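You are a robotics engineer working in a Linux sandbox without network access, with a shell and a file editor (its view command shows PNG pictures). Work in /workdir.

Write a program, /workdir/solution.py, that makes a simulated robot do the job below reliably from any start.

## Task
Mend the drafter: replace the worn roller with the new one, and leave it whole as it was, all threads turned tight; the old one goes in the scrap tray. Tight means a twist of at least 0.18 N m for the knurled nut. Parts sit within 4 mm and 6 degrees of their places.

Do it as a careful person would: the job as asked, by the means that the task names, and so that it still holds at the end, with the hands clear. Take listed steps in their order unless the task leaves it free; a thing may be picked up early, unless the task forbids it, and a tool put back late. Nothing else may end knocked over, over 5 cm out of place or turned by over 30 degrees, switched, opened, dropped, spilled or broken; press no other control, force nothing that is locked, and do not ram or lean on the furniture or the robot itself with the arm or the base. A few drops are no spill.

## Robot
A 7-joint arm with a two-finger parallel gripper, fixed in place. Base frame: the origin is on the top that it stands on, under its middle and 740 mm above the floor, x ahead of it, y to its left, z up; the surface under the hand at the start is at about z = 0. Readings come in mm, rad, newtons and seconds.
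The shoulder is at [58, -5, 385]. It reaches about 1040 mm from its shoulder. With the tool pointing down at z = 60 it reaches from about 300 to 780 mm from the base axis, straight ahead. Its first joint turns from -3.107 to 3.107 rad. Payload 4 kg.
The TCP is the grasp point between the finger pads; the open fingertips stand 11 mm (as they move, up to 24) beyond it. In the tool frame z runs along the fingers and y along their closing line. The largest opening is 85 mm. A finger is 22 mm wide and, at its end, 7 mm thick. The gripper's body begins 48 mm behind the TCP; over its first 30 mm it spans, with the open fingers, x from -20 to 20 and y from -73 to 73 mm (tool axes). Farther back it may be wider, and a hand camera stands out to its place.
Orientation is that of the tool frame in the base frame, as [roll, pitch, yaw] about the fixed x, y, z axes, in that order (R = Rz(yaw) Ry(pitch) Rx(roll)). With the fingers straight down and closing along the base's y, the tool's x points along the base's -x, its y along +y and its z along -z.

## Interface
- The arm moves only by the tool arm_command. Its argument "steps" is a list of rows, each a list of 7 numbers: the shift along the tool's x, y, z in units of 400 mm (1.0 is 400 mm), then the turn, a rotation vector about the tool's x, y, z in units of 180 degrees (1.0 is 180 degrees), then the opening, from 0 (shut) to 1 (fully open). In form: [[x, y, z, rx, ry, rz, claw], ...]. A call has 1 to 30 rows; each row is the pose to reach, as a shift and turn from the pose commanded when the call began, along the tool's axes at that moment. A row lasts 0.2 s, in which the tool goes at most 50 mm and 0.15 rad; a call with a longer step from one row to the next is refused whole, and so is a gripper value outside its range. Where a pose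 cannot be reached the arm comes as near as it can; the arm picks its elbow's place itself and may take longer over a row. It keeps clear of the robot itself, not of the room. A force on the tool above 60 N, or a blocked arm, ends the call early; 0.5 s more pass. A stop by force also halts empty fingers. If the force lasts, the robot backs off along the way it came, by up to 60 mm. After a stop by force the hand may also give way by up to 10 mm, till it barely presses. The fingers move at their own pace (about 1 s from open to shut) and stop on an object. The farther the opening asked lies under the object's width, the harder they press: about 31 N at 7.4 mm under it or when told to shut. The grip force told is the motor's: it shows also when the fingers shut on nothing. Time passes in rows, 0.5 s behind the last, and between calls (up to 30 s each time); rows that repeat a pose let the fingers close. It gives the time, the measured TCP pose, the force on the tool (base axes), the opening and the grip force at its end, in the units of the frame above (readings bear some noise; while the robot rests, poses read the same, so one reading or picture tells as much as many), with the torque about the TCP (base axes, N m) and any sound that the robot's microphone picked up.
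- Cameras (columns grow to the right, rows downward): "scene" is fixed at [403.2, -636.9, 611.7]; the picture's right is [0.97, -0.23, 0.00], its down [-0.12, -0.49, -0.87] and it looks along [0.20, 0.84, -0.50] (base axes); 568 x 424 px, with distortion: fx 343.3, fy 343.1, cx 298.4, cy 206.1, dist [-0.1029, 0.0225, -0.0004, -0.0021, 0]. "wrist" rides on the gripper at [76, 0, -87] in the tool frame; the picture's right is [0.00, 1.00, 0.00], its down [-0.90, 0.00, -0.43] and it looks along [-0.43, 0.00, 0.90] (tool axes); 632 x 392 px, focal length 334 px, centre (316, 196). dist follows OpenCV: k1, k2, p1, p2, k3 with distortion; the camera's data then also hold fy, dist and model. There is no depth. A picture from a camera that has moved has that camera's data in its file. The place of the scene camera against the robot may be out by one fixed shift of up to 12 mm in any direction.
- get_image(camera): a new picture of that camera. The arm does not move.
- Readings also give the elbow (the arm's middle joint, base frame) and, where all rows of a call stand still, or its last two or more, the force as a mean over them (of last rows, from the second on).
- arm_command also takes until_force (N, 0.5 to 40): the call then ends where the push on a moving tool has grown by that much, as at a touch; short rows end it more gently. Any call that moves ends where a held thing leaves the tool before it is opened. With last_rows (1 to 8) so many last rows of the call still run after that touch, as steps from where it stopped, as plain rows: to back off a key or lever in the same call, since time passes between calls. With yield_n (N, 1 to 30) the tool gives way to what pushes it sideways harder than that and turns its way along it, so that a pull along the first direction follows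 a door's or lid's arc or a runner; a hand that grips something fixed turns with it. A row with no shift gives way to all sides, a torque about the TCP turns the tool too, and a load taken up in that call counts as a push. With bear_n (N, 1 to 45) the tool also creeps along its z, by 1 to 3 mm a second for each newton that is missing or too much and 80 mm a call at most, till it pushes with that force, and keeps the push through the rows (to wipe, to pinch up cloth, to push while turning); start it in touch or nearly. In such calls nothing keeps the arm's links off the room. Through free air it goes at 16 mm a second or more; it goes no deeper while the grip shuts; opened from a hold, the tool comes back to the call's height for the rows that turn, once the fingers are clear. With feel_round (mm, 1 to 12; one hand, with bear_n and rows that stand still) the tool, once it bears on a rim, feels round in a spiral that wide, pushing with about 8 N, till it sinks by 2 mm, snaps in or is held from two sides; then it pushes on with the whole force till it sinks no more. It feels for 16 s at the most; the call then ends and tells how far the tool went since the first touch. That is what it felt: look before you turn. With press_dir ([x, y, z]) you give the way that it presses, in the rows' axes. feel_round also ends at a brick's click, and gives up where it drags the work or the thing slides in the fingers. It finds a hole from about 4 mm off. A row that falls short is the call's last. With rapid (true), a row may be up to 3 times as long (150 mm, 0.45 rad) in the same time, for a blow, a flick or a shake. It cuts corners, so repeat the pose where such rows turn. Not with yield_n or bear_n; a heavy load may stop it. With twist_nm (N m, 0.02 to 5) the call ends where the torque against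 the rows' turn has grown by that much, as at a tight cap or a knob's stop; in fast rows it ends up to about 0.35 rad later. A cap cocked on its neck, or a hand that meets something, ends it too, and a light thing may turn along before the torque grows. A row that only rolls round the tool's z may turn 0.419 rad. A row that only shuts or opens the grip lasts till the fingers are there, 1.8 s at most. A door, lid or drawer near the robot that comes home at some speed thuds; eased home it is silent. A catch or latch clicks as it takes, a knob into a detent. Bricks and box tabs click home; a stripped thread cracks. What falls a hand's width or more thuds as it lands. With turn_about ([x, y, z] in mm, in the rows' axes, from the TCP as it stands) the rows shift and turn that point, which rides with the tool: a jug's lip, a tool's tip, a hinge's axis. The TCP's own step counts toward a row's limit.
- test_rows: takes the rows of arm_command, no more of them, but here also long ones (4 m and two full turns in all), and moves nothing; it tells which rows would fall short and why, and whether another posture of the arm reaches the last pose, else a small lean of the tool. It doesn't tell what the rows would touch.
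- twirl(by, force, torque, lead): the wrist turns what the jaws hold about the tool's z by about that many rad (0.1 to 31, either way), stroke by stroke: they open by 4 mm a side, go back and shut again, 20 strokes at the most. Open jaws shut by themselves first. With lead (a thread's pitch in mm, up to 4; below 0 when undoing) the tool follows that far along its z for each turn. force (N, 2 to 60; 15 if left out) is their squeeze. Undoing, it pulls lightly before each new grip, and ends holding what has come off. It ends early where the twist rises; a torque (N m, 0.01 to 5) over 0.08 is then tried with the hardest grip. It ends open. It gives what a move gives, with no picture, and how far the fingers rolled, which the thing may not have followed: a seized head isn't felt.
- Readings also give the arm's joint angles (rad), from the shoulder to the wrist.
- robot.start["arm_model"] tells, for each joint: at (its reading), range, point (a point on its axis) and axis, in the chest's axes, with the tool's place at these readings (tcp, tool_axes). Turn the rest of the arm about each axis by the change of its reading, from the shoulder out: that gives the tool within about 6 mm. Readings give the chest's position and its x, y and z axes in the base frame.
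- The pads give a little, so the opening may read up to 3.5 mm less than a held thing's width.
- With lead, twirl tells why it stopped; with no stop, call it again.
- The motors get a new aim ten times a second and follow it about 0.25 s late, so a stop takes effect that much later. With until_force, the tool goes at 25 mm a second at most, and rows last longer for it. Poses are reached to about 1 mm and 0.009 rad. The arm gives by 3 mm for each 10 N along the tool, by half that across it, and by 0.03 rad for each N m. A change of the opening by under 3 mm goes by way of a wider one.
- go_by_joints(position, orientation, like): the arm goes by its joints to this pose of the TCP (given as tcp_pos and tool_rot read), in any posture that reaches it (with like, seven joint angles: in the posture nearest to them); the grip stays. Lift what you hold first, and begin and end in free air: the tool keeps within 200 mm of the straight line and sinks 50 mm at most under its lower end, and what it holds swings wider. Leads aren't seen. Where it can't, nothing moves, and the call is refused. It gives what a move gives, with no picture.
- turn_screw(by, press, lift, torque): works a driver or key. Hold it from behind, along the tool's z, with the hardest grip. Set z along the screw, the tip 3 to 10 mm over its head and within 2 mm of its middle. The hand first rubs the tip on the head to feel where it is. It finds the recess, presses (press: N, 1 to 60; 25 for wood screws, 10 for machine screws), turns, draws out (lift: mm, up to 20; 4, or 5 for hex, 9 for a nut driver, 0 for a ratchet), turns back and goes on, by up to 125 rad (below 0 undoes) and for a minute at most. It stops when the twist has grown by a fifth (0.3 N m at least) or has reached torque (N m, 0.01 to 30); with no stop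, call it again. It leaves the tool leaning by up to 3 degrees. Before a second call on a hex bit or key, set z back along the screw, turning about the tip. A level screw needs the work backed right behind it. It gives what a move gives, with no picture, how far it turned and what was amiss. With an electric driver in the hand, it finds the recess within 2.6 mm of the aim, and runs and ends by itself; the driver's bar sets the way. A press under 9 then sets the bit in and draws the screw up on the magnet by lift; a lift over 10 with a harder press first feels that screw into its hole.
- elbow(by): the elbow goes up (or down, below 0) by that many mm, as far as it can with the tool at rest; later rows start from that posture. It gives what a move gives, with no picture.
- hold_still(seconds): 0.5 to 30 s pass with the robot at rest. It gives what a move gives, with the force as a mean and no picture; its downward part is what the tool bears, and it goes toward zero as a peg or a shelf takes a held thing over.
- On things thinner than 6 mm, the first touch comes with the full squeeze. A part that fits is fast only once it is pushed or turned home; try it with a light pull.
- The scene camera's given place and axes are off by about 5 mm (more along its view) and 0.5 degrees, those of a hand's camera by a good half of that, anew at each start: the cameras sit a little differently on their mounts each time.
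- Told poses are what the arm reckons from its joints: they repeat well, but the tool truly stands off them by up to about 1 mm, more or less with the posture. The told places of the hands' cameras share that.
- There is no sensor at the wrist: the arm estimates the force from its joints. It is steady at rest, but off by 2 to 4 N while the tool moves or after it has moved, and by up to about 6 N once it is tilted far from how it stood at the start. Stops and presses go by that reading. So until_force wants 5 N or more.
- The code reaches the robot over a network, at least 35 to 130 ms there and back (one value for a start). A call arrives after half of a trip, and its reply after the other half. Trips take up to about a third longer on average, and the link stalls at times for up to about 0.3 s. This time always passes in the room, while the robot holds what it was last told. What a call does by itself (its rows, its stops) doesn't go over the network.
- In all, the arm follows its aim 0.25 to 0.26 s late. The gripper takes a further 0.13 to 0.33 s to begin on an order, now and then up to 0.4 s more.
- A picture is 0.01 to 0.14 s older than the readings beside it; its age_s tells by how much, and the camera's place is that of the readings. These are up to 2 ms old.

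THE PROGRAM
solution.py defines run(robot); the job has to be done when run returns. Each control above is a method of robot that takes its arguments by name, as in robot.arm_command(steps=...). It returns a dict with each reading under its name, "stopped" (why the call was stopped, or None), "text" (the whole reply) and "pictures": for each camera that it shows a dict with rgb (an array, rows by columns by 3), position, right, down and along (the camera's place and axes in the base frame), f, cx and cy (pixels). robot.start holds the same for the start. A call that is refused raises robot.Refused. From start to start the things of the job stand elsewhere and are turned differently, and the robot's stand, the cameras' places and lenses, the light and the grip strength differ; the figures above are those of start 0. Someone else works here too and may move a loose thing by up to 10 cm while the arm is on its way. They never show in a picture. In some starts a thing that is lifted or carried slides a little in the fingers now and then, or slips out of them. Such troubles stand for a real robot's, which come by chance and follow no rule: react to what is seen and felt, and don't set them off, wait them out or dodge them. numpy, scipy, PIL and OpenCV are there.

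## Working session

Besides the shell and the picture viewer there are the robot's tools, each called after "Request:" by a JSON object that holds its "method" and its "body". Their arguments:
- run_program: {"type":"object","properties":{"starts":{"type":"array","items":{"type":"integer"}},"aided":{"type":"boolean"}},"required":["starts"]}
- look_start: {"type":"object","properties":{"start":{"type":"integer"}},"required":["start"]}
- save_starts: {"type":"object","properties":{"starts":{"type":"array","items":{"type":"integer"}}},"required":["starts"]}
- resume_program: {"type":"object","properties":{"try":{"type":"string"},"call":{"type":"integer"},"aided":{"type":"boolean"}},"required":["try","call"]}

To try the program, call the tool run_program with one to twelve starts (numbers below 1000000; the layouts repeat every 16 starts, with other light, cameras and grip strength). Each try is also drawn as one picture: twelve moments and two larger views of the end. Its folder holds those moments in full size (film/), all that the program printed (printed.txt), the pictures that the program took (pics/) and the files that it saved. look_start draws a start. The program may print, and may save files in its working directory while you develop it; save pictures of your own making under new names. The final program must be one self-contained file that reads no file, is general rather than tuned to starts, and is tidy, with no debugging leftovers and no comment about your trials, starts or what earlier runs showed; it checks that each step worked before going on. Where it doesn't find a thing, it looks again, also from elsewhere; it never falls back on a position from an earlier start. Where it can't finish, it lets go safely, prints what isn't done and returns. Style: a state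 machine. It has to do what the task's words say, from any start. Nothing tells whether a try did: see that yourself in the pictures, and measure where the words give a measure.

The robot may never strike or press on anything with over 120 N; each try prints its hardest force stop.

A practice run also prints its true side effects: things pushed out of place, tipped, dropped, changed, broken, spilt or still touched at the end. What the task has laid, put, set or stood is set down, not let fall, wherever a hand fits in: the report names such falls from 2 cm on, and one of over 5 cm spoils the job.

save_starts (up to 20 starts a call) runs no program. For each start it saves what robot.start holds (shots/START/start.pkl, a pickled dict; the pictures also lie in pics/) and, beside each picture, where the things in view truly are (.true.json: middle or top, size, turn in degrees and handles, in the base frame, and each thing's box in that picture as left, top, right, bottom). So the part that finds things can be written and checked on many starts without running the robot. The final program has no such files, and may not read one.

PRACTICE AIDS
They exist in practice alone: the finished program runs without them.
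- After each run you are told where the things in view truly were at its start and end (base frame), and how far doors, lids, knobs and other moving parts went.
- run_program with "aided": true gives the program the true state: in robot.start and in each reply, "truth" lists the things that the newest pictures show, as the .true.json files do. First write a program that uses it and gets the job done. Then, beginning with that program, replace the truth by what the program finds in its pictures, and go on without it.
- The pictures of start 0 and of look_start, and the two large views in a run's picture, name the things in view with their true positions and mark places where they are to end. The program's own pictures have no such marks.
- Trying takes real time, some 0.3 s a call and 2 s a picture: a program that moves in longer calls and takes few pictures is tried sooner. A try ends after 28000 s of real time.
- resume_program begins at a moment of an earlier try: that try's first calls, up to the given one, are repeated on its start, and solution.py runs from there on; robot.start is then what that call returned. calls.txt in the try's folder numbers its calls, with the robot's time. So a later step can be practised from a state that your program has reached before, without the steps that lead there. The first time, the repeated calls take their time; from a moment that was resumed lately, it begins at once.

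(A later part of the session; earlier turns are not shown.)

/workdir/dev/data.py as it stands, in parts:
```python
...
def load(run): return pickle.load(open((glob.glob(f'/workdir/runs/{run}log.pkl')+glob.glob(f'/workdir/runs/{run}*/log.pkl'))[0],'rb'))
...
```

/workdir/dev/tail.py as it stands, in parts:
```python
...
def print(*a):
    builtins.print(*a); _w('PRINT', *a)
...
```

```bash
cd /workdir && ls runs/014_start0/pics | grep png | tr '\n' ' '; for r in 0 5 13 28; do echo == $r; grep -E "twirl|=====" runs/014_start$r/dbg.txt | cut -c1-190 | sed 's/n0  //; s/F \[[^]]*\]//' | head -$([ $r = 0 ] && echo 0 || echo 24); done; python3 - <<'E'
import pickle
L=pickle.load(open('/workdir/runs/014_start0/log.pkl','rb'))
for e in L:
    if e['n'] in(47,60,62,76,78): print(e['n'],[(t['name'],t['centre'],t['yaw'],t['tilt']) for t in e['truth'] if t['name'] in('knurled nut','weighting arm','drafter stand')])
E
```

```text
000_scene.png 000_wrist.png 001_scene.png 005_wrist.png 007_wrist.png 009_wrist.png 012_wrist.png 014_wrist.png 018_wrist.png 022_wrist.png 024_wrist.png 039_wrist.png 047_wrist.png 055_wrist.png 057_wrist.png 075_wrist.png 077_wrist.png 097_wrist.png 099_wrist.png 117_wrist.png 119_wrist.png 137_wrist.png 139_wrist.png 154_wrist.png 156_wrist.png 172_wrist.png 174_wrist.png 190_wrist.png 192_wrist.png 208_wrist.png 210_wrist.png 226_wrist.png 228_wrist.png == 0
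== 5
===== SURVEY None call 0
===== UNSCREW near nut call 16
25 twirl t113 [74.5, 470.7, 121.1] roll -2.59 tilt 0.009  M -0.05 w 45.2 0.1 -14.661  
26 twirl t185 [73.8, 470.6, 124.1] roll -2.59 tilt 0.005  M -0.12 w 44.7 0.0 -12.566  
27 twirl t249 [74.5, 470.3, 125.6] roll 1.14 tilt 0.003  M -0.06 w 44.7 0.1 -7.924  
28 twirl t318 [74.5, 470.7, 128.2] roll 1.61 tilt 0.011  M -0.08 w 45.2 0.1 -6.807  
29 twirl t392 [73.4, 470.8, 130.4] roll 1.11 tilt 0.014  M -0.08 w 44.7 0.1 -8.954  
===== UNSCREW near nut call 32
40 twirl t479 [74.6, 470.6, 127.3] roll 1.12 tilt 0.011  M -0.09 w 44.7 0.0 -9.46  
41 twirl t554 [73.8, 470.8, 130.3] roll -0.51 tilt 0.009  M 0.02 w 44.7 0.0 -8.866  
42 twirl t617 [73.7, 472.3, 136.7] roll -1.56 tilt 0.009  M -0.04 w 0.0 25.2 -8.395 the grip shut on nothing 
43 twirl t619 [73.6, 472.4, 136.7] roll -1.56 tilt 0.009  M -0.04 w 0.0 25.0 0.0 the jaws are shut, and hold nothing 
44 twirl t622 [73.6, 472.4, 136.7] roll -1.56 tilt 0.009  M -0.05 w 0.0 25.5 0.0 the jaws are shut, and hold nothing 
45 twirl t624 [73.6, 472.4, 136.7] roll -1.56 tilt 0.009  M -0.03 w 0.0 26.0 0.0 the jaws are shut, and hold nothing 
===== UNSCREW near nut call 48
56 twirl t714 [73.9, 471.0, 127.4] roll -0.55 tilt 0.010  M 0.03 w 44.7 0.0 -11.484  
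57 twirl t794 [73.3, 470.6, 131.2] roll 1.53 tilt 0.018  M -0.02 w 44.7 0.1 -9.18 it turns too hard, or the strokes slip, at about 0.52 N m 
58 twirl t849 [73.7, 470.1, 136.7] roll 2.59 tilt 0.024  M -0.19 w 0.0 25.9 -4.643 the grip shut on nothing 
59 twirl t852 [73.6, 470.2, 136.7] roll 2.59 tilt 0.024  M -0.2 w 0.0 25.7 0.0 the jaws are shut, and hold nothing 
60 twirl t854 [73.6, 470.2, 136.7] roll 2.59 tilt 0.024  M -0.21 w 0.0 25.7 0.0 the jaws are shut, and hold nothing 
61 twirl t856 [73.6, 470.2, 136.7] roll 2.59 tilt 0.024  M -0.21 w 0.0 25.5 0.0 the jaws are shut, and hold nothing 
===== UNSCREW near nut call 64
72 twirl t952 [74.0, 471.3, 128.0] roll -0.58 tilt 0.022  M -0.24 w 45.2 0.1 -8.081 it turns too hard, or the strokes slip, at about 0.51 N m 
73 twirl t1030 [74.4, 471.2, 130.9] roll -1.08 tilt 0.013  M -0.09 w 44.7 0.1 -10.001  
== 13
===== SURVEY None call 0
===== UNSCREW near nut call 16
25 twirl t120 [501.8, 17.6, 120.4] roll -2.65 tilt 0.009  M 0.02 w 44.8 0.2 -15.01  
26 twirl t192 [501.8, 17.9, 123.5] roll -2.65 tilt 0.009  M 0.05 w 44.8 0.1 -12.566  
27 twirl t255 [501.7, 18.1, 124.5] roll 1.77 tilt 0.008  M 0.03 w 45.1 0.0 -7.487  
28 twirl t323 [502.2, 18.0, 127.0] roll -2.61 tilt 0.015  M 0.06 w 44.0 0.0 -11.362  
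29 twirl t387 [501.4, 17.4, 129.4] roll -2.53 tilt 0.015  M 0.06 w 44.8 0.2 -9.442  
===== UNSCREW near nut call 32
40 twirl t419 [501.7, 18.5, 127.7] roll -2.57 tilt 0.009  M 0.06 w 29.2 39.8 -2.461 it has come off its thread and is still held 
===== PARK near nut call 43
===== UNSCREW far nut call 50
58 twirl t522 [679.2, -45.4, 120.5] roll -3.06 tilt 0.007  M 0.15 w 44.8 0.1 -14.486  
59 twirl t595 [679.3, -45.5, 123.6] roll -3.06 tilt 0.009  M 0.01 w 44.8 0.1 -12.566  
60 twirl t659 [678.7, -45.3, 125.3] roll 1.36 tilt 0.009  M 0.04 w 45.1 0.1 -7.487  
61 twirl t730 [677.9, -45.5, 126.9] roll -3.01 tilt 0.011  M 0.09 w 44.0 0.0 -11.362  
62 twirl t796 [678.3, -45.8, 128.6] roll -2.95 tilt 0.008  M 0.02 w 44.8 0.1 -9.442  
===== UNSCREW far nut call 65
73 twirl t827 [681.8, -45.5, 127.8] roll -2.96 tilt 0.006  M 0.01 w 29.2 39.7 -1.937 it has come off its thread and is still held 
===== PARK far nut call 76
===== PARK far nut call 83
===== PARK far nut call 90
===== PARK far nut call 97
===== PARK far nut call 104
===== PARK far nut call 111
== 28
===== SURVEY None call 0
===== UNSCREW near nut call 16
25 twirl t113 [455.1, 116.5, 121.5] roll -2.46 tilt 0.012  M -0.09 w 45.1 0.0 -15.184  
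26 twirl t185 [455.4, 116.7, 125.0] roll -2.46 tilt 0.003  M -0.23 w 45.1 0.0 -12.566  
27 twirl t222 [455.3, 117.5, 131.1] roll -2.46 tilt 0.001  M -0.12 w 30.0 29.1 -6.283 it has come off its thread and is still held 
===== PARK near nut call 30
===== PARK near nut call 38
===== PARK near nut call 45
===== PARK near nut call 52
===== PARK near nut call 61
===== PARK near nut call 65
===== UNSCREW far nut call 85
93 twirl t386 [642.4, 104.1, 120.6] roll -2.87 tilt 0.009  M -0.22 w 45.1 0.0 -13.09  
94 twirl t459 [642.5, 103.8, 123.9] roll -3.05 tilt 0.016  M -0.13 w 45.1 0.2 -12.392  
95 twirl t540 [642.2, 104.3, 126.2] roll 1.26 tilt 0.021  M 0.04 w 44.8 0.1 -10.612  
96 twirl t610 [642.2, 103.7, 130.5] roll -2.94 tilt 0.018  M -0.14 w 44.8 0.0 -11.537  
97 twirl t680 [642.4, 104.7, 131.4] roll 0.30 tilt 0.018  M -0.16 w 44.4 0.1 -6.405  
===== UNSCREW far nut call 100
108 twirl t710 [640.8, 104.9, 129.1] roll -2.92 tilt 0.008  M -0.24 w 29.6 29.0 -2.985 it has come off its thread and is still held 
===== PARK far nut call 111
===== PARK far nut call 118
===== PARK far nut call 125
===== PARK far nut call 132
===== PARK far nut call 139
47 [('drafter stand', [533.0, 159.0, 49.0], 48.0, 0), ('weighting arm', [533.0, 159.0, 80.0], 48.0, 0), ('knurled nut', [360.0, -29.0, 8.0], 29.0, 0), ('knurled nut', [596.0, 229.0, 98.0], 48.0, 0)]
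60 [('drafter stand', [533.0, 159.0, 49.0], 48.0, 0), ('weighting arm', [533.0, 159.0, 80.0], 48.0, 0), ('knurled nut', [360.0, -29.0, 8.0], 29.0, 0), ('knurled nut', [596.0, 229.0, 104.0], -172.0, 0)]
62 [('drafter stand', [533.0, 159.0, 49.0], 48.0, 0), ('weighting arm', [533.0, 159.0, 80.0], 48.0, 0), ('knurled nut', [360.0, -29.0, 8.0], 29.0, 0), ('knurled nut', [596.0, 229.0, 104.0], -172.0, 0)]
76 [('drafter stand', [533.0, 159.0, 49.0], 48.0, 0), ('weighting arm', [533.0, 159.0, 80.0], 48.0, 0), ('knurled nut', [360.0, -29.0, 8.0], 29.0, 0), ('knurled nut', [596.0, 229.0, 104.0], -172.0, 0)]
78 [('drafter stand', [533.0, 159.0, 49.0], 48.0, 0), ('weighting arm', [533.0, 159.0, 80.0], 48.0, 0), ('knurled nut', [360.0, -29.0, 8.0], 29.0, 0), ('knurled nut', [596.0, 229.0, 104.0], -172.0, 0)]
```

```bash
cd /workdir && wc -l src/*.py dev/tail.py && cat src/00_head.py src/10_geometry.py src/20_parts.py
```

```text
    5 src/00_head.py
   70 src/10_geometry.py
   73 src/20_parts.py
  198 src/30_view.py
   51 src/35_search.py
   53 src/40_room.py
  159 src/50_arm.py
  258 src/60_bench.py
  375 src/70_job.py
   81 dev/tail.py
 1323 total
"""Replaces the drafter's worn roller with the new one and closes the drafter again."""
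import copy
from collections import Counter, namedtuple
from enum import Enum

import cv2
import numpy as np
from scipy.spatial.transform import Rotation

# ---------------------------------------------------------------- geometry
# Lengths are in mm. A pose is a 4 x 4 matrix; a part's x runs along its length.

UP = np.array([0.0, 0.0, 1.0])


def wrap(angle):
    return (angle + np.pi) % (2 * np.pi) - np.pi


def unit(angle):
    return np.array([np.cos(angle), np.sin(angle), 0.0])


def pose(shift=(0, 0, 0), turn=(0, 0, 0)):
    T = np.eye(4)
    T[:3, :3] = Rotation.from_rotvec(np.array(turn, float)).as_matrix()
    T[:3, 3] = shift
    return T


def level(place, yaw):
    return pose(place, (0, 0, yaw))


def raised(T, height):
    return pose(height * UP) @ T


def backed(T, distance):
    return T @ pose((0, 0, -distance))


def inv(T):
    return np.linalg.inv(T)


def apply(T, points):
    return np.asarray(points, float) @ T[:3, :3].T + T[:3, 3]


def turn_of(T):
    return Rotation.from_matrix(T[:3, :3]).as_rotvec()


def yaw_of(T):
    return np.arctan2(T[1, 0], T[0, 0])


def tilt_of(T):
    return np.arccos(min(1.0, abs(T[2, 2])))


def flat_gap(A, B):
    return np.linalg.norm(A[:2, 3] - B[:2, 3])


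def box(x, y, z):
    return np.array([[a, b, c] for a in x for b in y for c in z], float)


def cylinder(radius, ends, axis):
    t = np.linspace(0, 2 * np.pi, 40, endpoint=False)
    rims = [np.c_[np.full(len(t), end), radius * np.cos(t), radius * np.sin(t)] for end in ends]
    return np.roll(np.vstack(rims), axis, axis=1)


# ---------------------------------------------------------------- the parts

# A convex piece of a model. Its outline is looked for if it has a colour, and then only from
# `above` mm over its middle upward. A model lists its solids from the lowest to the highest.
Solid = namedtuple("Solid", "points colour above hollow", defaults=(None, -99, False))

# size: half its length, width and height; width: between the pads; hold: the TCP in its frame;
# twins: the turns that leave it looking the same; entry: how far over its seat it first touches;
# lying, gripped: how far a fit may move it on the bench and in the hand (mm, then rad).
Kind = namedtuple("Kind", "model size width hold twins entry lying gripped")

SIDES = (-1, 1)
PITCH = 1.25
TRAY_FLOOR = 4.0
TALLEST = 280.0
COT_TOPS = [(s * x, 0, 10) for s in SIDES for x in (32, 38, 44)]

FIXED = 1e-6
STANDING = (8, 8, 1, 0.003, 0.003, 0.1)
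NUDGED = (2, 2, 0.3, 0.001, 0.001, 0.015)
ON_STUD = (0.1, 0.1, 4, FIXED, FIXED, FIXED)
MOUNT_ERROR = (3, 3, 3, 0.006, 0.006, 0.006)


def spins(count):
    return [level((0, 0, 0), 2 * np.pi * k / count) for k in range(count)]


def roller(colour, radius):
    cots = [Solid(cylinder(radius, (s * 22.3, s * 53.8), 0), colour) for s in SIDES]
    steel = [Solid(cylinder(4, (s * 54, s * 72), 0)) for s in SIDES] + [Solid(cylinder(7, (-22, 22), 0))]
    twins = [spin @ pose(turn=(roll, 0, 0)) for spin in spins(2) for roll in np.linspace(-0.48, 0.48, 9)]
    return Kind(cots + steel, (72, radius, radius), 13.7, (0, 0, 15), twins, 26,
                (6, 6, 5, FIXED, 0.08, 0.1), (3, 1, 1, FIXED, 0.02, 0.005))


NEW_ROLLER = roller("teal", 13.9)
WORN_ROLLER = roller("brown", 13.2)
BAR = Kind([Solid(box((-108, 108), (-13, 13), (-1.5, 10)), "orange")]
           + [Solid(cylinder(4.6, (10, 10), 2) + (s * 94, 0, 0), "orange", hollow=True) for s in SIDES],
           (108, 13, 10), 26.0, (-28, 0, 22), spins(2), 19,
           (6, 6, 3, 0.02, 0.02, 0.1), (3, 1, 2, 0.005, 0.03, 0.005))
NUT = Kind([Solid(cylinder(15, (-8, 8), 2)), Solid(cylinder(14.5, (8, 8), 2), "gold"),
            Solid(cylinder(4.7, (8, 8), 2), "gold", hollow=True)],
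           (15, 15, 8), 29.4, (0, 0, 19.5), spins(12), 7,
           (6, 6, 3, 0.01, 0.01, FIXED), (3, 1, 0.1, FIXED, FIXED, FIXED))
TRAY = [Solid(box((-97, 97), (-57, 57), (0, 32)), "red")]
FRAME = ([Solid(box((-114.3, 114.3), (-74.5, 74.5), (0, 11.5)), "dark", 0)]
         + [Solid(cylinder(8, (8, 78), 2) + (s * 94, 0, 0)) for s in SIDES]
         + [Solid(box((-75, 75), (s * 57, s * 72), (8, 73))) for s in SIDES])

# Where the parts sit, in the frame of the drafter's stand.
ROLLER_SEATS = [level((x, 0, 62.3), np.pi / 2) for x in (-50, 0, 50)]
BAR_SEAT = level((0, 0, 80), 0)
NUT_SEATS = [level((s * 94, 0, 98), 0) for s in SIDES]


def moved(model, T):
    return [solid._replace(points=apply(T, solid.points)) for solid in model]


def assembly(seated):
    """The model of the stand with these (kind, seat) pairs on it."""
    model = list(FRAME)
    for kind, seat in sorted(seated, key=lambda pair: pair[1][2, 3]):
        solids = [solid for solid in kind.model if not solid.hollow]
        model += [solid._replace(above=-6) for solid in moved(solids, seat)]
    return model


WHOLE = assembly([(NEW_ROLLER, seat) for seat in ROLLER_SEATS] + [(BAR, BAR_SEAT)]
                 + [(NUT, seat) for seat in NUT_SEATS])
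```

```bash
cd /workdir && cat src/50_arm.py src/70_job.py
```

```text
# ---------------------------------------------------------------- the arm

DOWN = pose(turn=(0, np.pi, 0))
SHOULDER = np.array([60.0, 0.0, 385.0])
WRIST = (0.0, 0.0, -310.0)
WRIST_REACH = (252.0, 715.0)
ROLL_LIMIT = 2.85
FULL_OPENING = 85.0
CARRY_HEIGHT = 160.0
SAFE_HEIGHT = 330.0
SURVEY_HEIGHT = 390.0

# Points on the gripper's body, the camera and the wrist, in the tool's frame.
HAND = np.vstack([box((-22, 22), (-68, -35, 35, 68), (-46, -80)),
                  box((45, 75, 105), (-48, 0, 48), (-70, -110)),
                  cylinder(52, (-120, -190), 2)[::5]])


class Setback(Exception):
    """A step did not work out and has to be tried again."""


def fingers(opening):
    """The solids of the two fingers at this opening, in the tool's frame."""
    tip, half = 24.2 - 13.2 * (opening / FULL_OPENING) ** 2.7, opening / 2
    pads = [box((-11, 11), (s * half, s * (half + 8)), (tip - 38, tip)) for s in SIDES]
    links = [np.vstack([box((-18, 18), (s * half, s * (half + 18)), (tip - 32, tip - 45)),
                        box((-20, 20), (s * 10, s * 73), (-48, -60))]) for s in SIDES]
    return pads + links


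def azimuth(place):
    return np.arctan2(place[1] - SHOULDER[1], place[0] - SHOULDER[0])


def radius(place):
    return np.hypot(place[0] - SHOULDER[0], place[1] - SHOULDER[1])


def at_radius(place, distance):
    return SHOULDER * (1, 1, 0) + distance * unit(azimuth(place)) + place[2] * UP


def tool_pose(place, roll, lean=(0, 0, 0)):
    """The tool pointing down; at a roll of 0 the wrist is mid-range, with the camera outward."""
    return level(place, azimuth(place) - np.pi + roll) @ DOWN @ pose(turn=lean)


def roll_of(T):
    return wrap(yaw_of(T) - azimuth(T[:3, 3]))


def in_reach(T):
    return WRIST_REACH[0] < np.linalg.norm(apply(T, WRIST) - SHOULDER) < WRIST_REACH[1]


def brought_in(T):
    """The pose shifted toward the middle of the arm's range till it is in reach."""
    for _ in range(60):
        if in_reach(T):
            break
        T = pose(5 * np.sign(480 - radius(T[:3, 3])) * unit(azimuth(T[:3, 3]))) @ T
    return T


class Arm:
    """Moves the tool. Each move is planned from the measured pose, which cancels its offset."""

    def __init__(self, robot):
        self.robot = robot
        self.reading = robot.start
        self.opening = min(robot.start["grip_width"], FULL_OPENING)

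    @property
    def tool(self):
        T = pose(self.reading["tcp_pos"])
        T[:3, :3] = Rotation.from_euler("xyz", self.reading["tool_rot"]).as_matrix()
        return T

    @property
    def width(self):
        return self.reading["grip_width"]

    @property
    def roll(self):
        last_joint = self.reading["joint angles"][6]
        return last_joint + wrap(roll_of(self.tool) - last_joint)

    def call(self, name, **arguments):
        """Runs one of the robot's controls and tells why it stopped, if it did."""
        try:
            self.reading = getattr(self.robot, name)(**arguments)
        except self.robot.Refused as refusal:
            raise Setback(f"{name} was refused: {refusal}") from refusal
        return self.reading["stopped"]

    def rows(self, steps, **limits):
        """Sends poses given in the frame of the tool as it is commanded now."""
        rows = [np.r_[step[:3, 3] / 400, turn_of(step) / np.pi, self.opening / FULL_OPENING] for step in steps]
        return self.call("arm_command", steps=np.array(rows).tolist(), **limits)

    def path(self, goal, stride=47):
        """Poses a row apart, on a line that keeps clear of the base and within the wrist's range."""
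        ends, rolls = [], (self.roll, self.roll + wrap(roll_of(goal) - self.roll))
        if abs(rolls[1]) > max(ROLL_LIMIT + 0.1, abs(rolls[0]) + 0.1):
            rolls = rolls[0], roll_of(goal)
        for T, roll in zip((self.tool, goal), rolls):
            ends.append(np.r_[T[:3, 3], roll, turn_of(inv(tool_pose(T[:3, 3], roll)) @ T)])
        nearest = min(radius(end) for end in ends)
        for count in range(int(np.linalg.norm((ends[1] - ends[0])[:3]) / stride) + 1, 400):
            stops = np.linspace(*ends, count + 1)
            poses = [tool_pose(at_radius(s, max(radius(s), nearest)), s[3], s[4:]) for s in stops]
            steps = [inv(a) @ b for a, b in zip(poses, poses[1:])]
            if all(np.linalg.norm(s[:3, 3]) < 48 and np.linalg.norm(turn_of(s)) < 0.145 for s in steps):
                break
        return poses[1:]

    def follow(self, poses, **limits):
        """Goes through the poses and tells why it stopped, if it did."""
        origin, poses = self.tool, poses + poses[-1:]
        for first in range(0, len(poses), 20):
            leg = poses[first:first + 20]
            stopped = self.rows([inv(origin) @ T for T in leg], **limits)
            if stopped:
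                return stopped
            origin = leg[-1]
        return None

    def move(self, goal):
        stopped = self.follow(self.path(goal))
        if stopped or np.linalg.norm(self.tool[:3, 3] - goal[:3, 3]) > 8:
            raise Setback(f"a move ended early: {stopped or 'out of reach'}")

    def feel(self, goal, force=8):
        """Moves gently and tells whether something stopped the tool on the way."""
        stopped = self.follow(self.path(goal, 2.5), until_force=force)
        if stopped and "left the tool" in stopped:
            raise Setback("the part slipped out of the fingers")
        return bool(stopped)

    def rise_to(self, height):
        if self.tool[2, 3] < height - 5:
            self.move(brought_in(raised(self.tool, height - self.tool[2, 3])))

    def set_jaws(self, opening):
        self.opening = opening
        self.rows([np.eye(4)] * 3)

    def unfold(self, goal):
        """Goes to this pose in the plain posture, with the elbow on top."""
        try:
            self.call("go_by_joints", position=goal[:3, 3].tolist(),
                      orientation=Rotation.from_matrix(goal[:3, :3]).as_euler("xyz").tolist(),
                      like=[float(azimuth(goal[:3, 3])), 0.3, 0.0, 1.55, 0.0, 1.3, float(roll_of(goal))])
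        except Setback as setback:
            print(f"{setback}; going there in the present posture")
        self.move(goal)


# ---------------------------------------------------------------- handling parts

JAW_PLAY = 14.0
TIGHT = 0.35

# Offsets (x, y, yaw) with which a part is offered to its seat on one try after another.
OFFERS = [(0, 0, 0), (0, 0, 0), (1.5, 0, 0), (-1.5, 0, 0), (0, 1.5, 0), (0, -1.5, 0),
          (0, 0, 0.015), (0, 0, -0.015), (3, 0, 0), (-3, 0, 0)]


class Hand:
    """Takes parts up and sets them down."""

    def __init__(self, arm, bench):
        self.arm, self.bench = arm, bench

    def choose_grasp(self, part):
        """The twin of the part to grip and the tool's pose in that twin's frame."""
        bench, kind = self.bench, part.kind
        pitches = (0.0,) if part.place is Place.SEATED else (0.0, 0.15, -0.15, 0.3, -0.3)
        options = [(twin, pose(turn=(0, pitch, 0)) @ hold_of(kind)) for twin in kind.twins for pitch in pitches]

        def cost(option):
            grasp = option[0] @ option[1]
            later = bench.effort(bench.stand @ part.seat @ grasp) if kind is BAR else 0.0
            return bench.effort(part.T @ grasp) + later + 6 * tilt_of(option[1])
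        return bench.easiest(options, cost)

    def sight(self, part, views):
        """Updates the part's pose from these views; False if they don't show it."""
        if part.place is Place.SEATED:
            self.bench.check_stand(views[-1])
            if part.kind is NUT:
                part.T = raised(part.T, np.clip(self.bench.nut_height(part, views[-1]), 0, NUT.entry))
            return True
        T = self.bench.spot_part(part, views, part.T, 150)
        if T is not None:
            part.T = T if part.kind is not NUT else pose(T[:3, 3] - part.T[:3, 3]) @ part.T
        return T is not None

    def hover(self, part):
        """Brings the open fingers just over the part, following it if it has been moved."""
        for _ in range(5):
            if part.T is None:
                self.bench.find_part(part)
            twin, hold = self.choose_grasp(part)
            self.arm.opening = part.kind.width + JAW_PLAY
            self.bench.travel(backed(part.T @ twin @ hold, 40))
            views = []
            for _ in range(2):
                views.append(self.bench.look())
                planned = part.T
                if not self.sight(part, views):
                    self.bench.find_part(part)
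                    break
                if flat_gap(part.T, planned) > 15 or part.T[:3, 0] @ planned[:3, 0] < 0.98:
                    break
                self.arm.move(backed(part.T @ twin @ hold, 44 - 8 * len(views)))
            else:
                return twin, hold
        raise Setback(f"the {part.name} keeps moving")

    def reach_for(self, part):
        """Puts the open fingers round the part and tells how they stand to it."""
        twin, hold = self.hover(part)
        grasp = part.T @ twin @ hold
        self.arm.move(backed(grasp, 22))
        if self.arm.feel(grasp) and self.arm.feel(grasp):
            if self.arm.tool[2, 3] - grasp[2, 3] > 4:
                raise Setback(f"something is in the way of the fingers at the {part.name}")
            self.arm.move(backed(self.arm.tool, 1))
        return twin, hold

    def take(self, part):
        if self.bench.held is part:
            return
        twin, hold = self.reach_for(part)
        if part.kind is BAR:  # it is to go back the same way round
            part.T, part.seat = part.T @ twin, part.seat @ twin
        self.close_on(part, pose((inv(self.arm.tool) @ part.T)[:3, 3] * (1, 0, 1) - inv(hold)[:3, 3]) @ inv(hold))

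    def close_on(self, part, grip):
        """Grips the part and lifts it clear."""
        self.arm.set_jaws(0)
        if abs(self.arm.width - part.kind.width) > 3.5:
            raise Setback(f"the fingers missed the {part.name}")
        self.bench.held, self.bench.grip, part.place = part, grip, Place.LOOSE
        if self.arm.feel(raised(self.arm.tool, part.kind.entry + 3), 16):
            raise Setback(f"the {part.name} is caught")
        self.arm.rise_to(CARRY_HEIGHT)

    def tool_for(self, target):
        return target @ inv(self.bench.grip)

    def easiest_target(self, targets):
        return self.bench.easiest(targets, lambda target: self.bench.effort(self.tool_for(target)))

    def lower(self, target):
        """Lowers the held part till it touches; tells how far over the target, or None for no touch."""
        gap = np.inf
        for _ in range(4):
            if not self.arm.feel(raised(self.tool_for(target), -7)):
                return None
            before, gap = gap, (self.arm.tool @ self.bench.grip)[2, 3] - target[2, 3]
            if gap < 1 or before - gap < 0.7:
                break
        return gap

    def offer(self, part, seat, attempt):
        """Lines the held part up over its seat and lowers it; tells how far over the seat it stops."""
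        bench, entry = self.bench, part.kind.entry
        x, y, yaw = OFFERS[attempt % len(OFFERS)]
        seat = seat @ level((x, y, 0), yaw)
        bench.travel(self.tool_for(bench.stand @ seat))
        for height in (entry + 16, entry + 8):
            view = bench.look()
            bench.check_grip(view)
            bench.check_stand(view)
            self.arm.move(raised(self.tool_for(bench.stand @ seat), height))
        self.arm.move(raised(self.tool_for(bench.stand @ seat), entry + 4))
        gap = self.lower(bench.stand @ seat)
        if gap is None:
            raise Setback(f"the {part.name} met nothing at its seat")
        return gap

    def release(self, place):
        part, self.bench.held = self.bench.held, None
        part.T, part.place = self.arm.tool @ self.bench.grip, place
        self.arm.set_jaws(part.kind.width + JAW_PLAY)
        self.arm.move(backed(self.arm.tool, 30))
        self.arm.rise_to(CARRY_HEIGHT)

    def recover(self):
        """After a setback: notes a lost part, lets go of a caught one and gets the hand clear."""
        arm, part = self.arm, self.bench.held
        arm.set_jaws(arm.opening)
        if part and abs(arm.width - part.kind.width) < 3.5:
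            if arm.tool[2, 3] > CARRY_HEIGHT - 10 or not arm.feel(raised(arm.tool, 25), 16):
                arm.rise_to(CARRY_HEIGHT)
                return
        if part:
            last = arm.tool @ self.bench.grip
            self.bench.held, part.T = None, level((*last[:2, 3], part.kind.size[2]), yaw_of(last))
        arm.set_jaws(min(max(arm.width, 14) + JAW_PLAY, FULL_OPENING) if arm.opening == 0 else arm.opening)
        arm.rise_to(CARRY_HEIGHT)


# ---------------------------------------------------------------- the job

class State(Enum):
    SURVEY = "survey the bench"
    UNSCREW = "unscrew"
    PARK = "set aside"
    SCRAP = "scrap"
    SEAT = "fit"
    START = "start the thread of"
    TIGHTEN = "tighten"
    INSPECT = "inspect the drafter"
    DONE = "done"


class Job:
    """The state machine. The next state follows from where the parts are, so any step can be redone."""

    MAX_TRIES = 10

    def __init__(self, robot):
        self.arm = Arm(robot)
        self.bench = Bench(robot, self.arm)
        self.hand = Hand(self.arm, self.bench)
        self.worn = self.new = self.bar = None
        self.nuts = []
        self.inspected = False
        self.tries = Counter()

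    def next_step(self):
        if self.new is None:
            return State.SURVEY, None
        if self.worn.place is Place.SEATED:
            for part in self.nuts + [self.bar]:
                if part.place is Place.SEATED and part.kind is NUT:
                    return State.UNSCREW, part
                if part.place is not Place.PARKED:
                    return State.PARK, part
        if self.worn.place is not Place.SCRAPPED:
            return State.SCRAP, self.worn
        for part in (self.new, self.bar):
            if part.place is not Place.SEATED:
                return State.SEAT, part
        for nut in self.nuts:
            if not nut.tight:
                return State.TIGHTEN if nut.place is Place.SEATED else State.START, nut
        return State.DONE if self.inspected else State.INSPECT, None

    def run(self):
        while True:
            step = state, part = self.next_step()
            task = f"{state.value} the {part.name}" if part else state.value
            if state is State.DONE:
                print("Done: the new roller is in, both nuts are tight and the worn roller is in the tray.")
                return
            if self.tries[step] >= self.MAX_TRIES:
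                self.give_up(task)
                return
            try:
                getattr(self, state.name.lower())(part)
            except Setback as setback:
                print(f"Setback ({task}): {setback}")
                self.attempt(self.hand.recover)
            self.tries[step] += 1

    @staticmethod
    def attempt(action, *arguments):
        try:
            action(*arguments)
        except Setback as setback:
            print(f"Setback: {setback}")

    def give_up(self, task):
        for _ in range(3):
            if self.bench.held:
                self.attempt(self.park, self.bench.held)
                self.attempt(self.hand.recover)
        self.attempt(self.arm.rise_to, SAFE_HEIGHT)
        print(f"Not done: could not {task}, nor do the steps after it.")

    # -- states

    def survey(self, _):
        bench = self.bench
        views = bench.survey()
        self.worn = next(part for part in bench.parts if part.kind is WORN_ROLLER)
        self.bar, *self.nuts = bench.parts[-3:]
        new = Part("new roller", NEW_ROLLER, self.worn.seat, Place.PARKED)
        bench.parts.append(new)
        bench.tray = bench.spot_tray(views, bench.stand)
        new.T = bench.spot_part(new, views, bench.stand)
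        if bench.tray is None:
            bench.find_tray()
        if new.T is None:
            bench.find_part(new)
        for part in [self.bar] + self.nuts:
            part.spot = bench.parking(part)
        self.new = new

    def unscrew(self, nut):
        self.hand.reach_for(nut)
        rolled = 0.0
        while rolled < 55:
            stopped = self.arm.call("twirl", by=-31, force=30, lead=-PITCH)
            if stopped and "come off" in stopped:
                nut.place = Place.LOOSE
                free = raised(self.bench.stand @ nut.seat, NUT.entry)
                self.hand.close_on(nut, pose((0, 0, self.arm.tool[2, 3] - free[2, 3])) @ DOWN)
                return
            rolled += max(abs(self.arm.reading["fingers rolled"]), 10)
        raise Setback("the nut did not come off")

    def park(self, part):
        bench, hand = self.bench, self.hand
        hand.take(part)
        if part.spot is None:
            part.spot = bench.parking(part)
        target = hand.easiest_target([part.spot @ twin for twin in part.kind.twins])
        bench.travel(hand.tool_for(target))
        bench.check_grip(bench.look())
        self.arm.move(raised(hand.tool_for(target), 22))
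        gap = hand.lower(target)
        if gap is None or gap > 6:
            bench.spurned.append(apply(part.spot, part.kind.model[0].points))
            part.spot = None
            raise Setback("the bench is not clear there")
        hand.release(Place.PARKED)

    def scrap(self, worn):
        bench, hand = self.bench, self.hand
        hand.take(worn)
        for _ in range(4):
            floor = raised(bench.tray, TRAY_FLOOR + worn.kind.size[2])
            target = hand.easiest_target([floor @ pose((0, y, 0)) @ twin for y in (0, -16, 16) for twin in worn.kind.twins])
            bench.travel(hand.tool_for(target))
            planned, tray = bench.tray, bench.spot_tray([bench.past_load(bench.look())], bench.tray, 150)
            if tray is None:
                bench.find_tray()
                continue
            bench.tray = tray
            if flat_gap(tray, planned) < 8 and bench.tray[:3, 0] @ planned[:3, 0] > 0.99:
                break
        else:
            raise Setback("the tray keeps moving")
        self.arm.move(raised(hand.tool_for(target), 42))
        gap = hand.lower(target)
        if gap is None or gap > 9:
            raise Setback("the roller did not get down to the tray's floor")
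        hand.release(Place.SCRAPPED)

    def seat(self, part):
        bench, hand = self.bench, self.hand
        hand.take(part)
        twins = [np.eye(4)] if part.kind is BAR else part.kind.twins
        seat = inv(bench.stand) @ hand.easiest_target([bench.stand @ part.seat @ twin for twin in twins])
        gap = hand.offer(part, seat, self.tries[State.SEAT, part])
        if gap > 3.5:
            raise Setback(f"it stopped {gap:.0f} mm over its seat")
        hand.release(Place.SEATED)
        bench.set_stand(bench.stand)

    def start(self, nut):
        """Sets the nut on its stud and gives it most of a turn, so that it holds by itself."""
        arm, bench = self.arm, self.bench
        self.hand.take(nut)
        stud = bench.stand @ nut.seat
        seat = nut.seat @ level((0, 0, 0), azimuth(stud[:3, 3]) - np.pi + 2.3 - yaw_of(stud))
        miss = self.hand.offer(nut, seat, self.tries[State.START, nut]) - (NUT.entry - 0.5)
        if abs(miss) > 2.5:
            bench.grip = pose((0, 0, miss)) @ bench.grip
            raise Setback(f"the nut sits {miss:.0f} mm off its height in the fingers")
        axis, origin = level((arm.tool @ bench.grip)[:3, 3], 0), arm.tool
        turns = np.arange(0, 4.5, 0.14)
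        if arm.follow([axis @ level((0, 0, -2.5 - PITCH * turn / (2 * np.pi)), -turn) @ inv(axis) @ origin
                       for turn in turns]):
            raise Setback("the first turn was stopped")
        height = arm.tool[2, 3]
        arm.rows([pose((0, 0, -3)), pose((0, 0, -6.5))])
        if arm.tool[2, 3] - height > 1.8:
            raise Setback("the thread did not take")
        arm.rows([pose((0, 0, 4))])
        self.hand.release(Place.SEATED)
        bench.set_stand(bench.stand)

    def tighten(self, nut):
        arm = self.arm
        self.hand.reach_for(nut)
        rolled, stopped = 0.0, None
        while rolled < 45 and not stopped:
            stopped = arm.call("twirl", by=31, force=20, lead=PITCH, torque=TIGHT)
            rolled += max(abs(arm.reading["fingers rolled"]), 5)
        arm.set_jaws(NUT.width + JAW_PLAY)
        arm.move(backed(arm.tool, 30))
        self.hand.reach_for(nut)
        height = nut.T[2, 3] - (self.bench.stand @ nut.seat)[2, 3]
        if height > 2.5:
            raise Setback(f"the nut still stands {height:.0f} mm high")
        twist = self.nip_up()
        arm.set_jaws(NUT.width + JAW_PLAY)
        arm.rise_to(CARRY_HEIGHT)
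        if twist < 0.28:
            raise Setback(f"the nut bore a twist of only {twist:.2f} N m")
        print(f"The {nut.name} bore a twist of {twist:.2f} N m.")
        nut.tight = True

    def nip_up(self):
        """Turns the nut on in small steps with the hardest grip; tells the twist that it bore."""
        arm = self.arm
        arm.set_jaws(0)
        slack, twists = arm.reading["moment"][2], [0.0, 0.0]
        while len(twists) < 20 and min(twists[-2:]) < TIGHT:
            arm.rows([pose(turn=(0, 0, 0.03))] * 3)
            twists.append(arm.reading["moment"][2] - slack)
        return np.mean(twists[-2:])

    def inspect(self, _):
        bench = self.bench
        self.arm.opening = FULL_OPENING
        views = list(bench.look_around(bench.stand[:3, 3]))
        fit = Fit(views, bench.seated(), bench.stand, STANDING)
        if fit.quality < 0.45:
            raise Setback("the drafter does not look whole")
        self.inspected = True


def run(robot):
    Job(robot).run()
```

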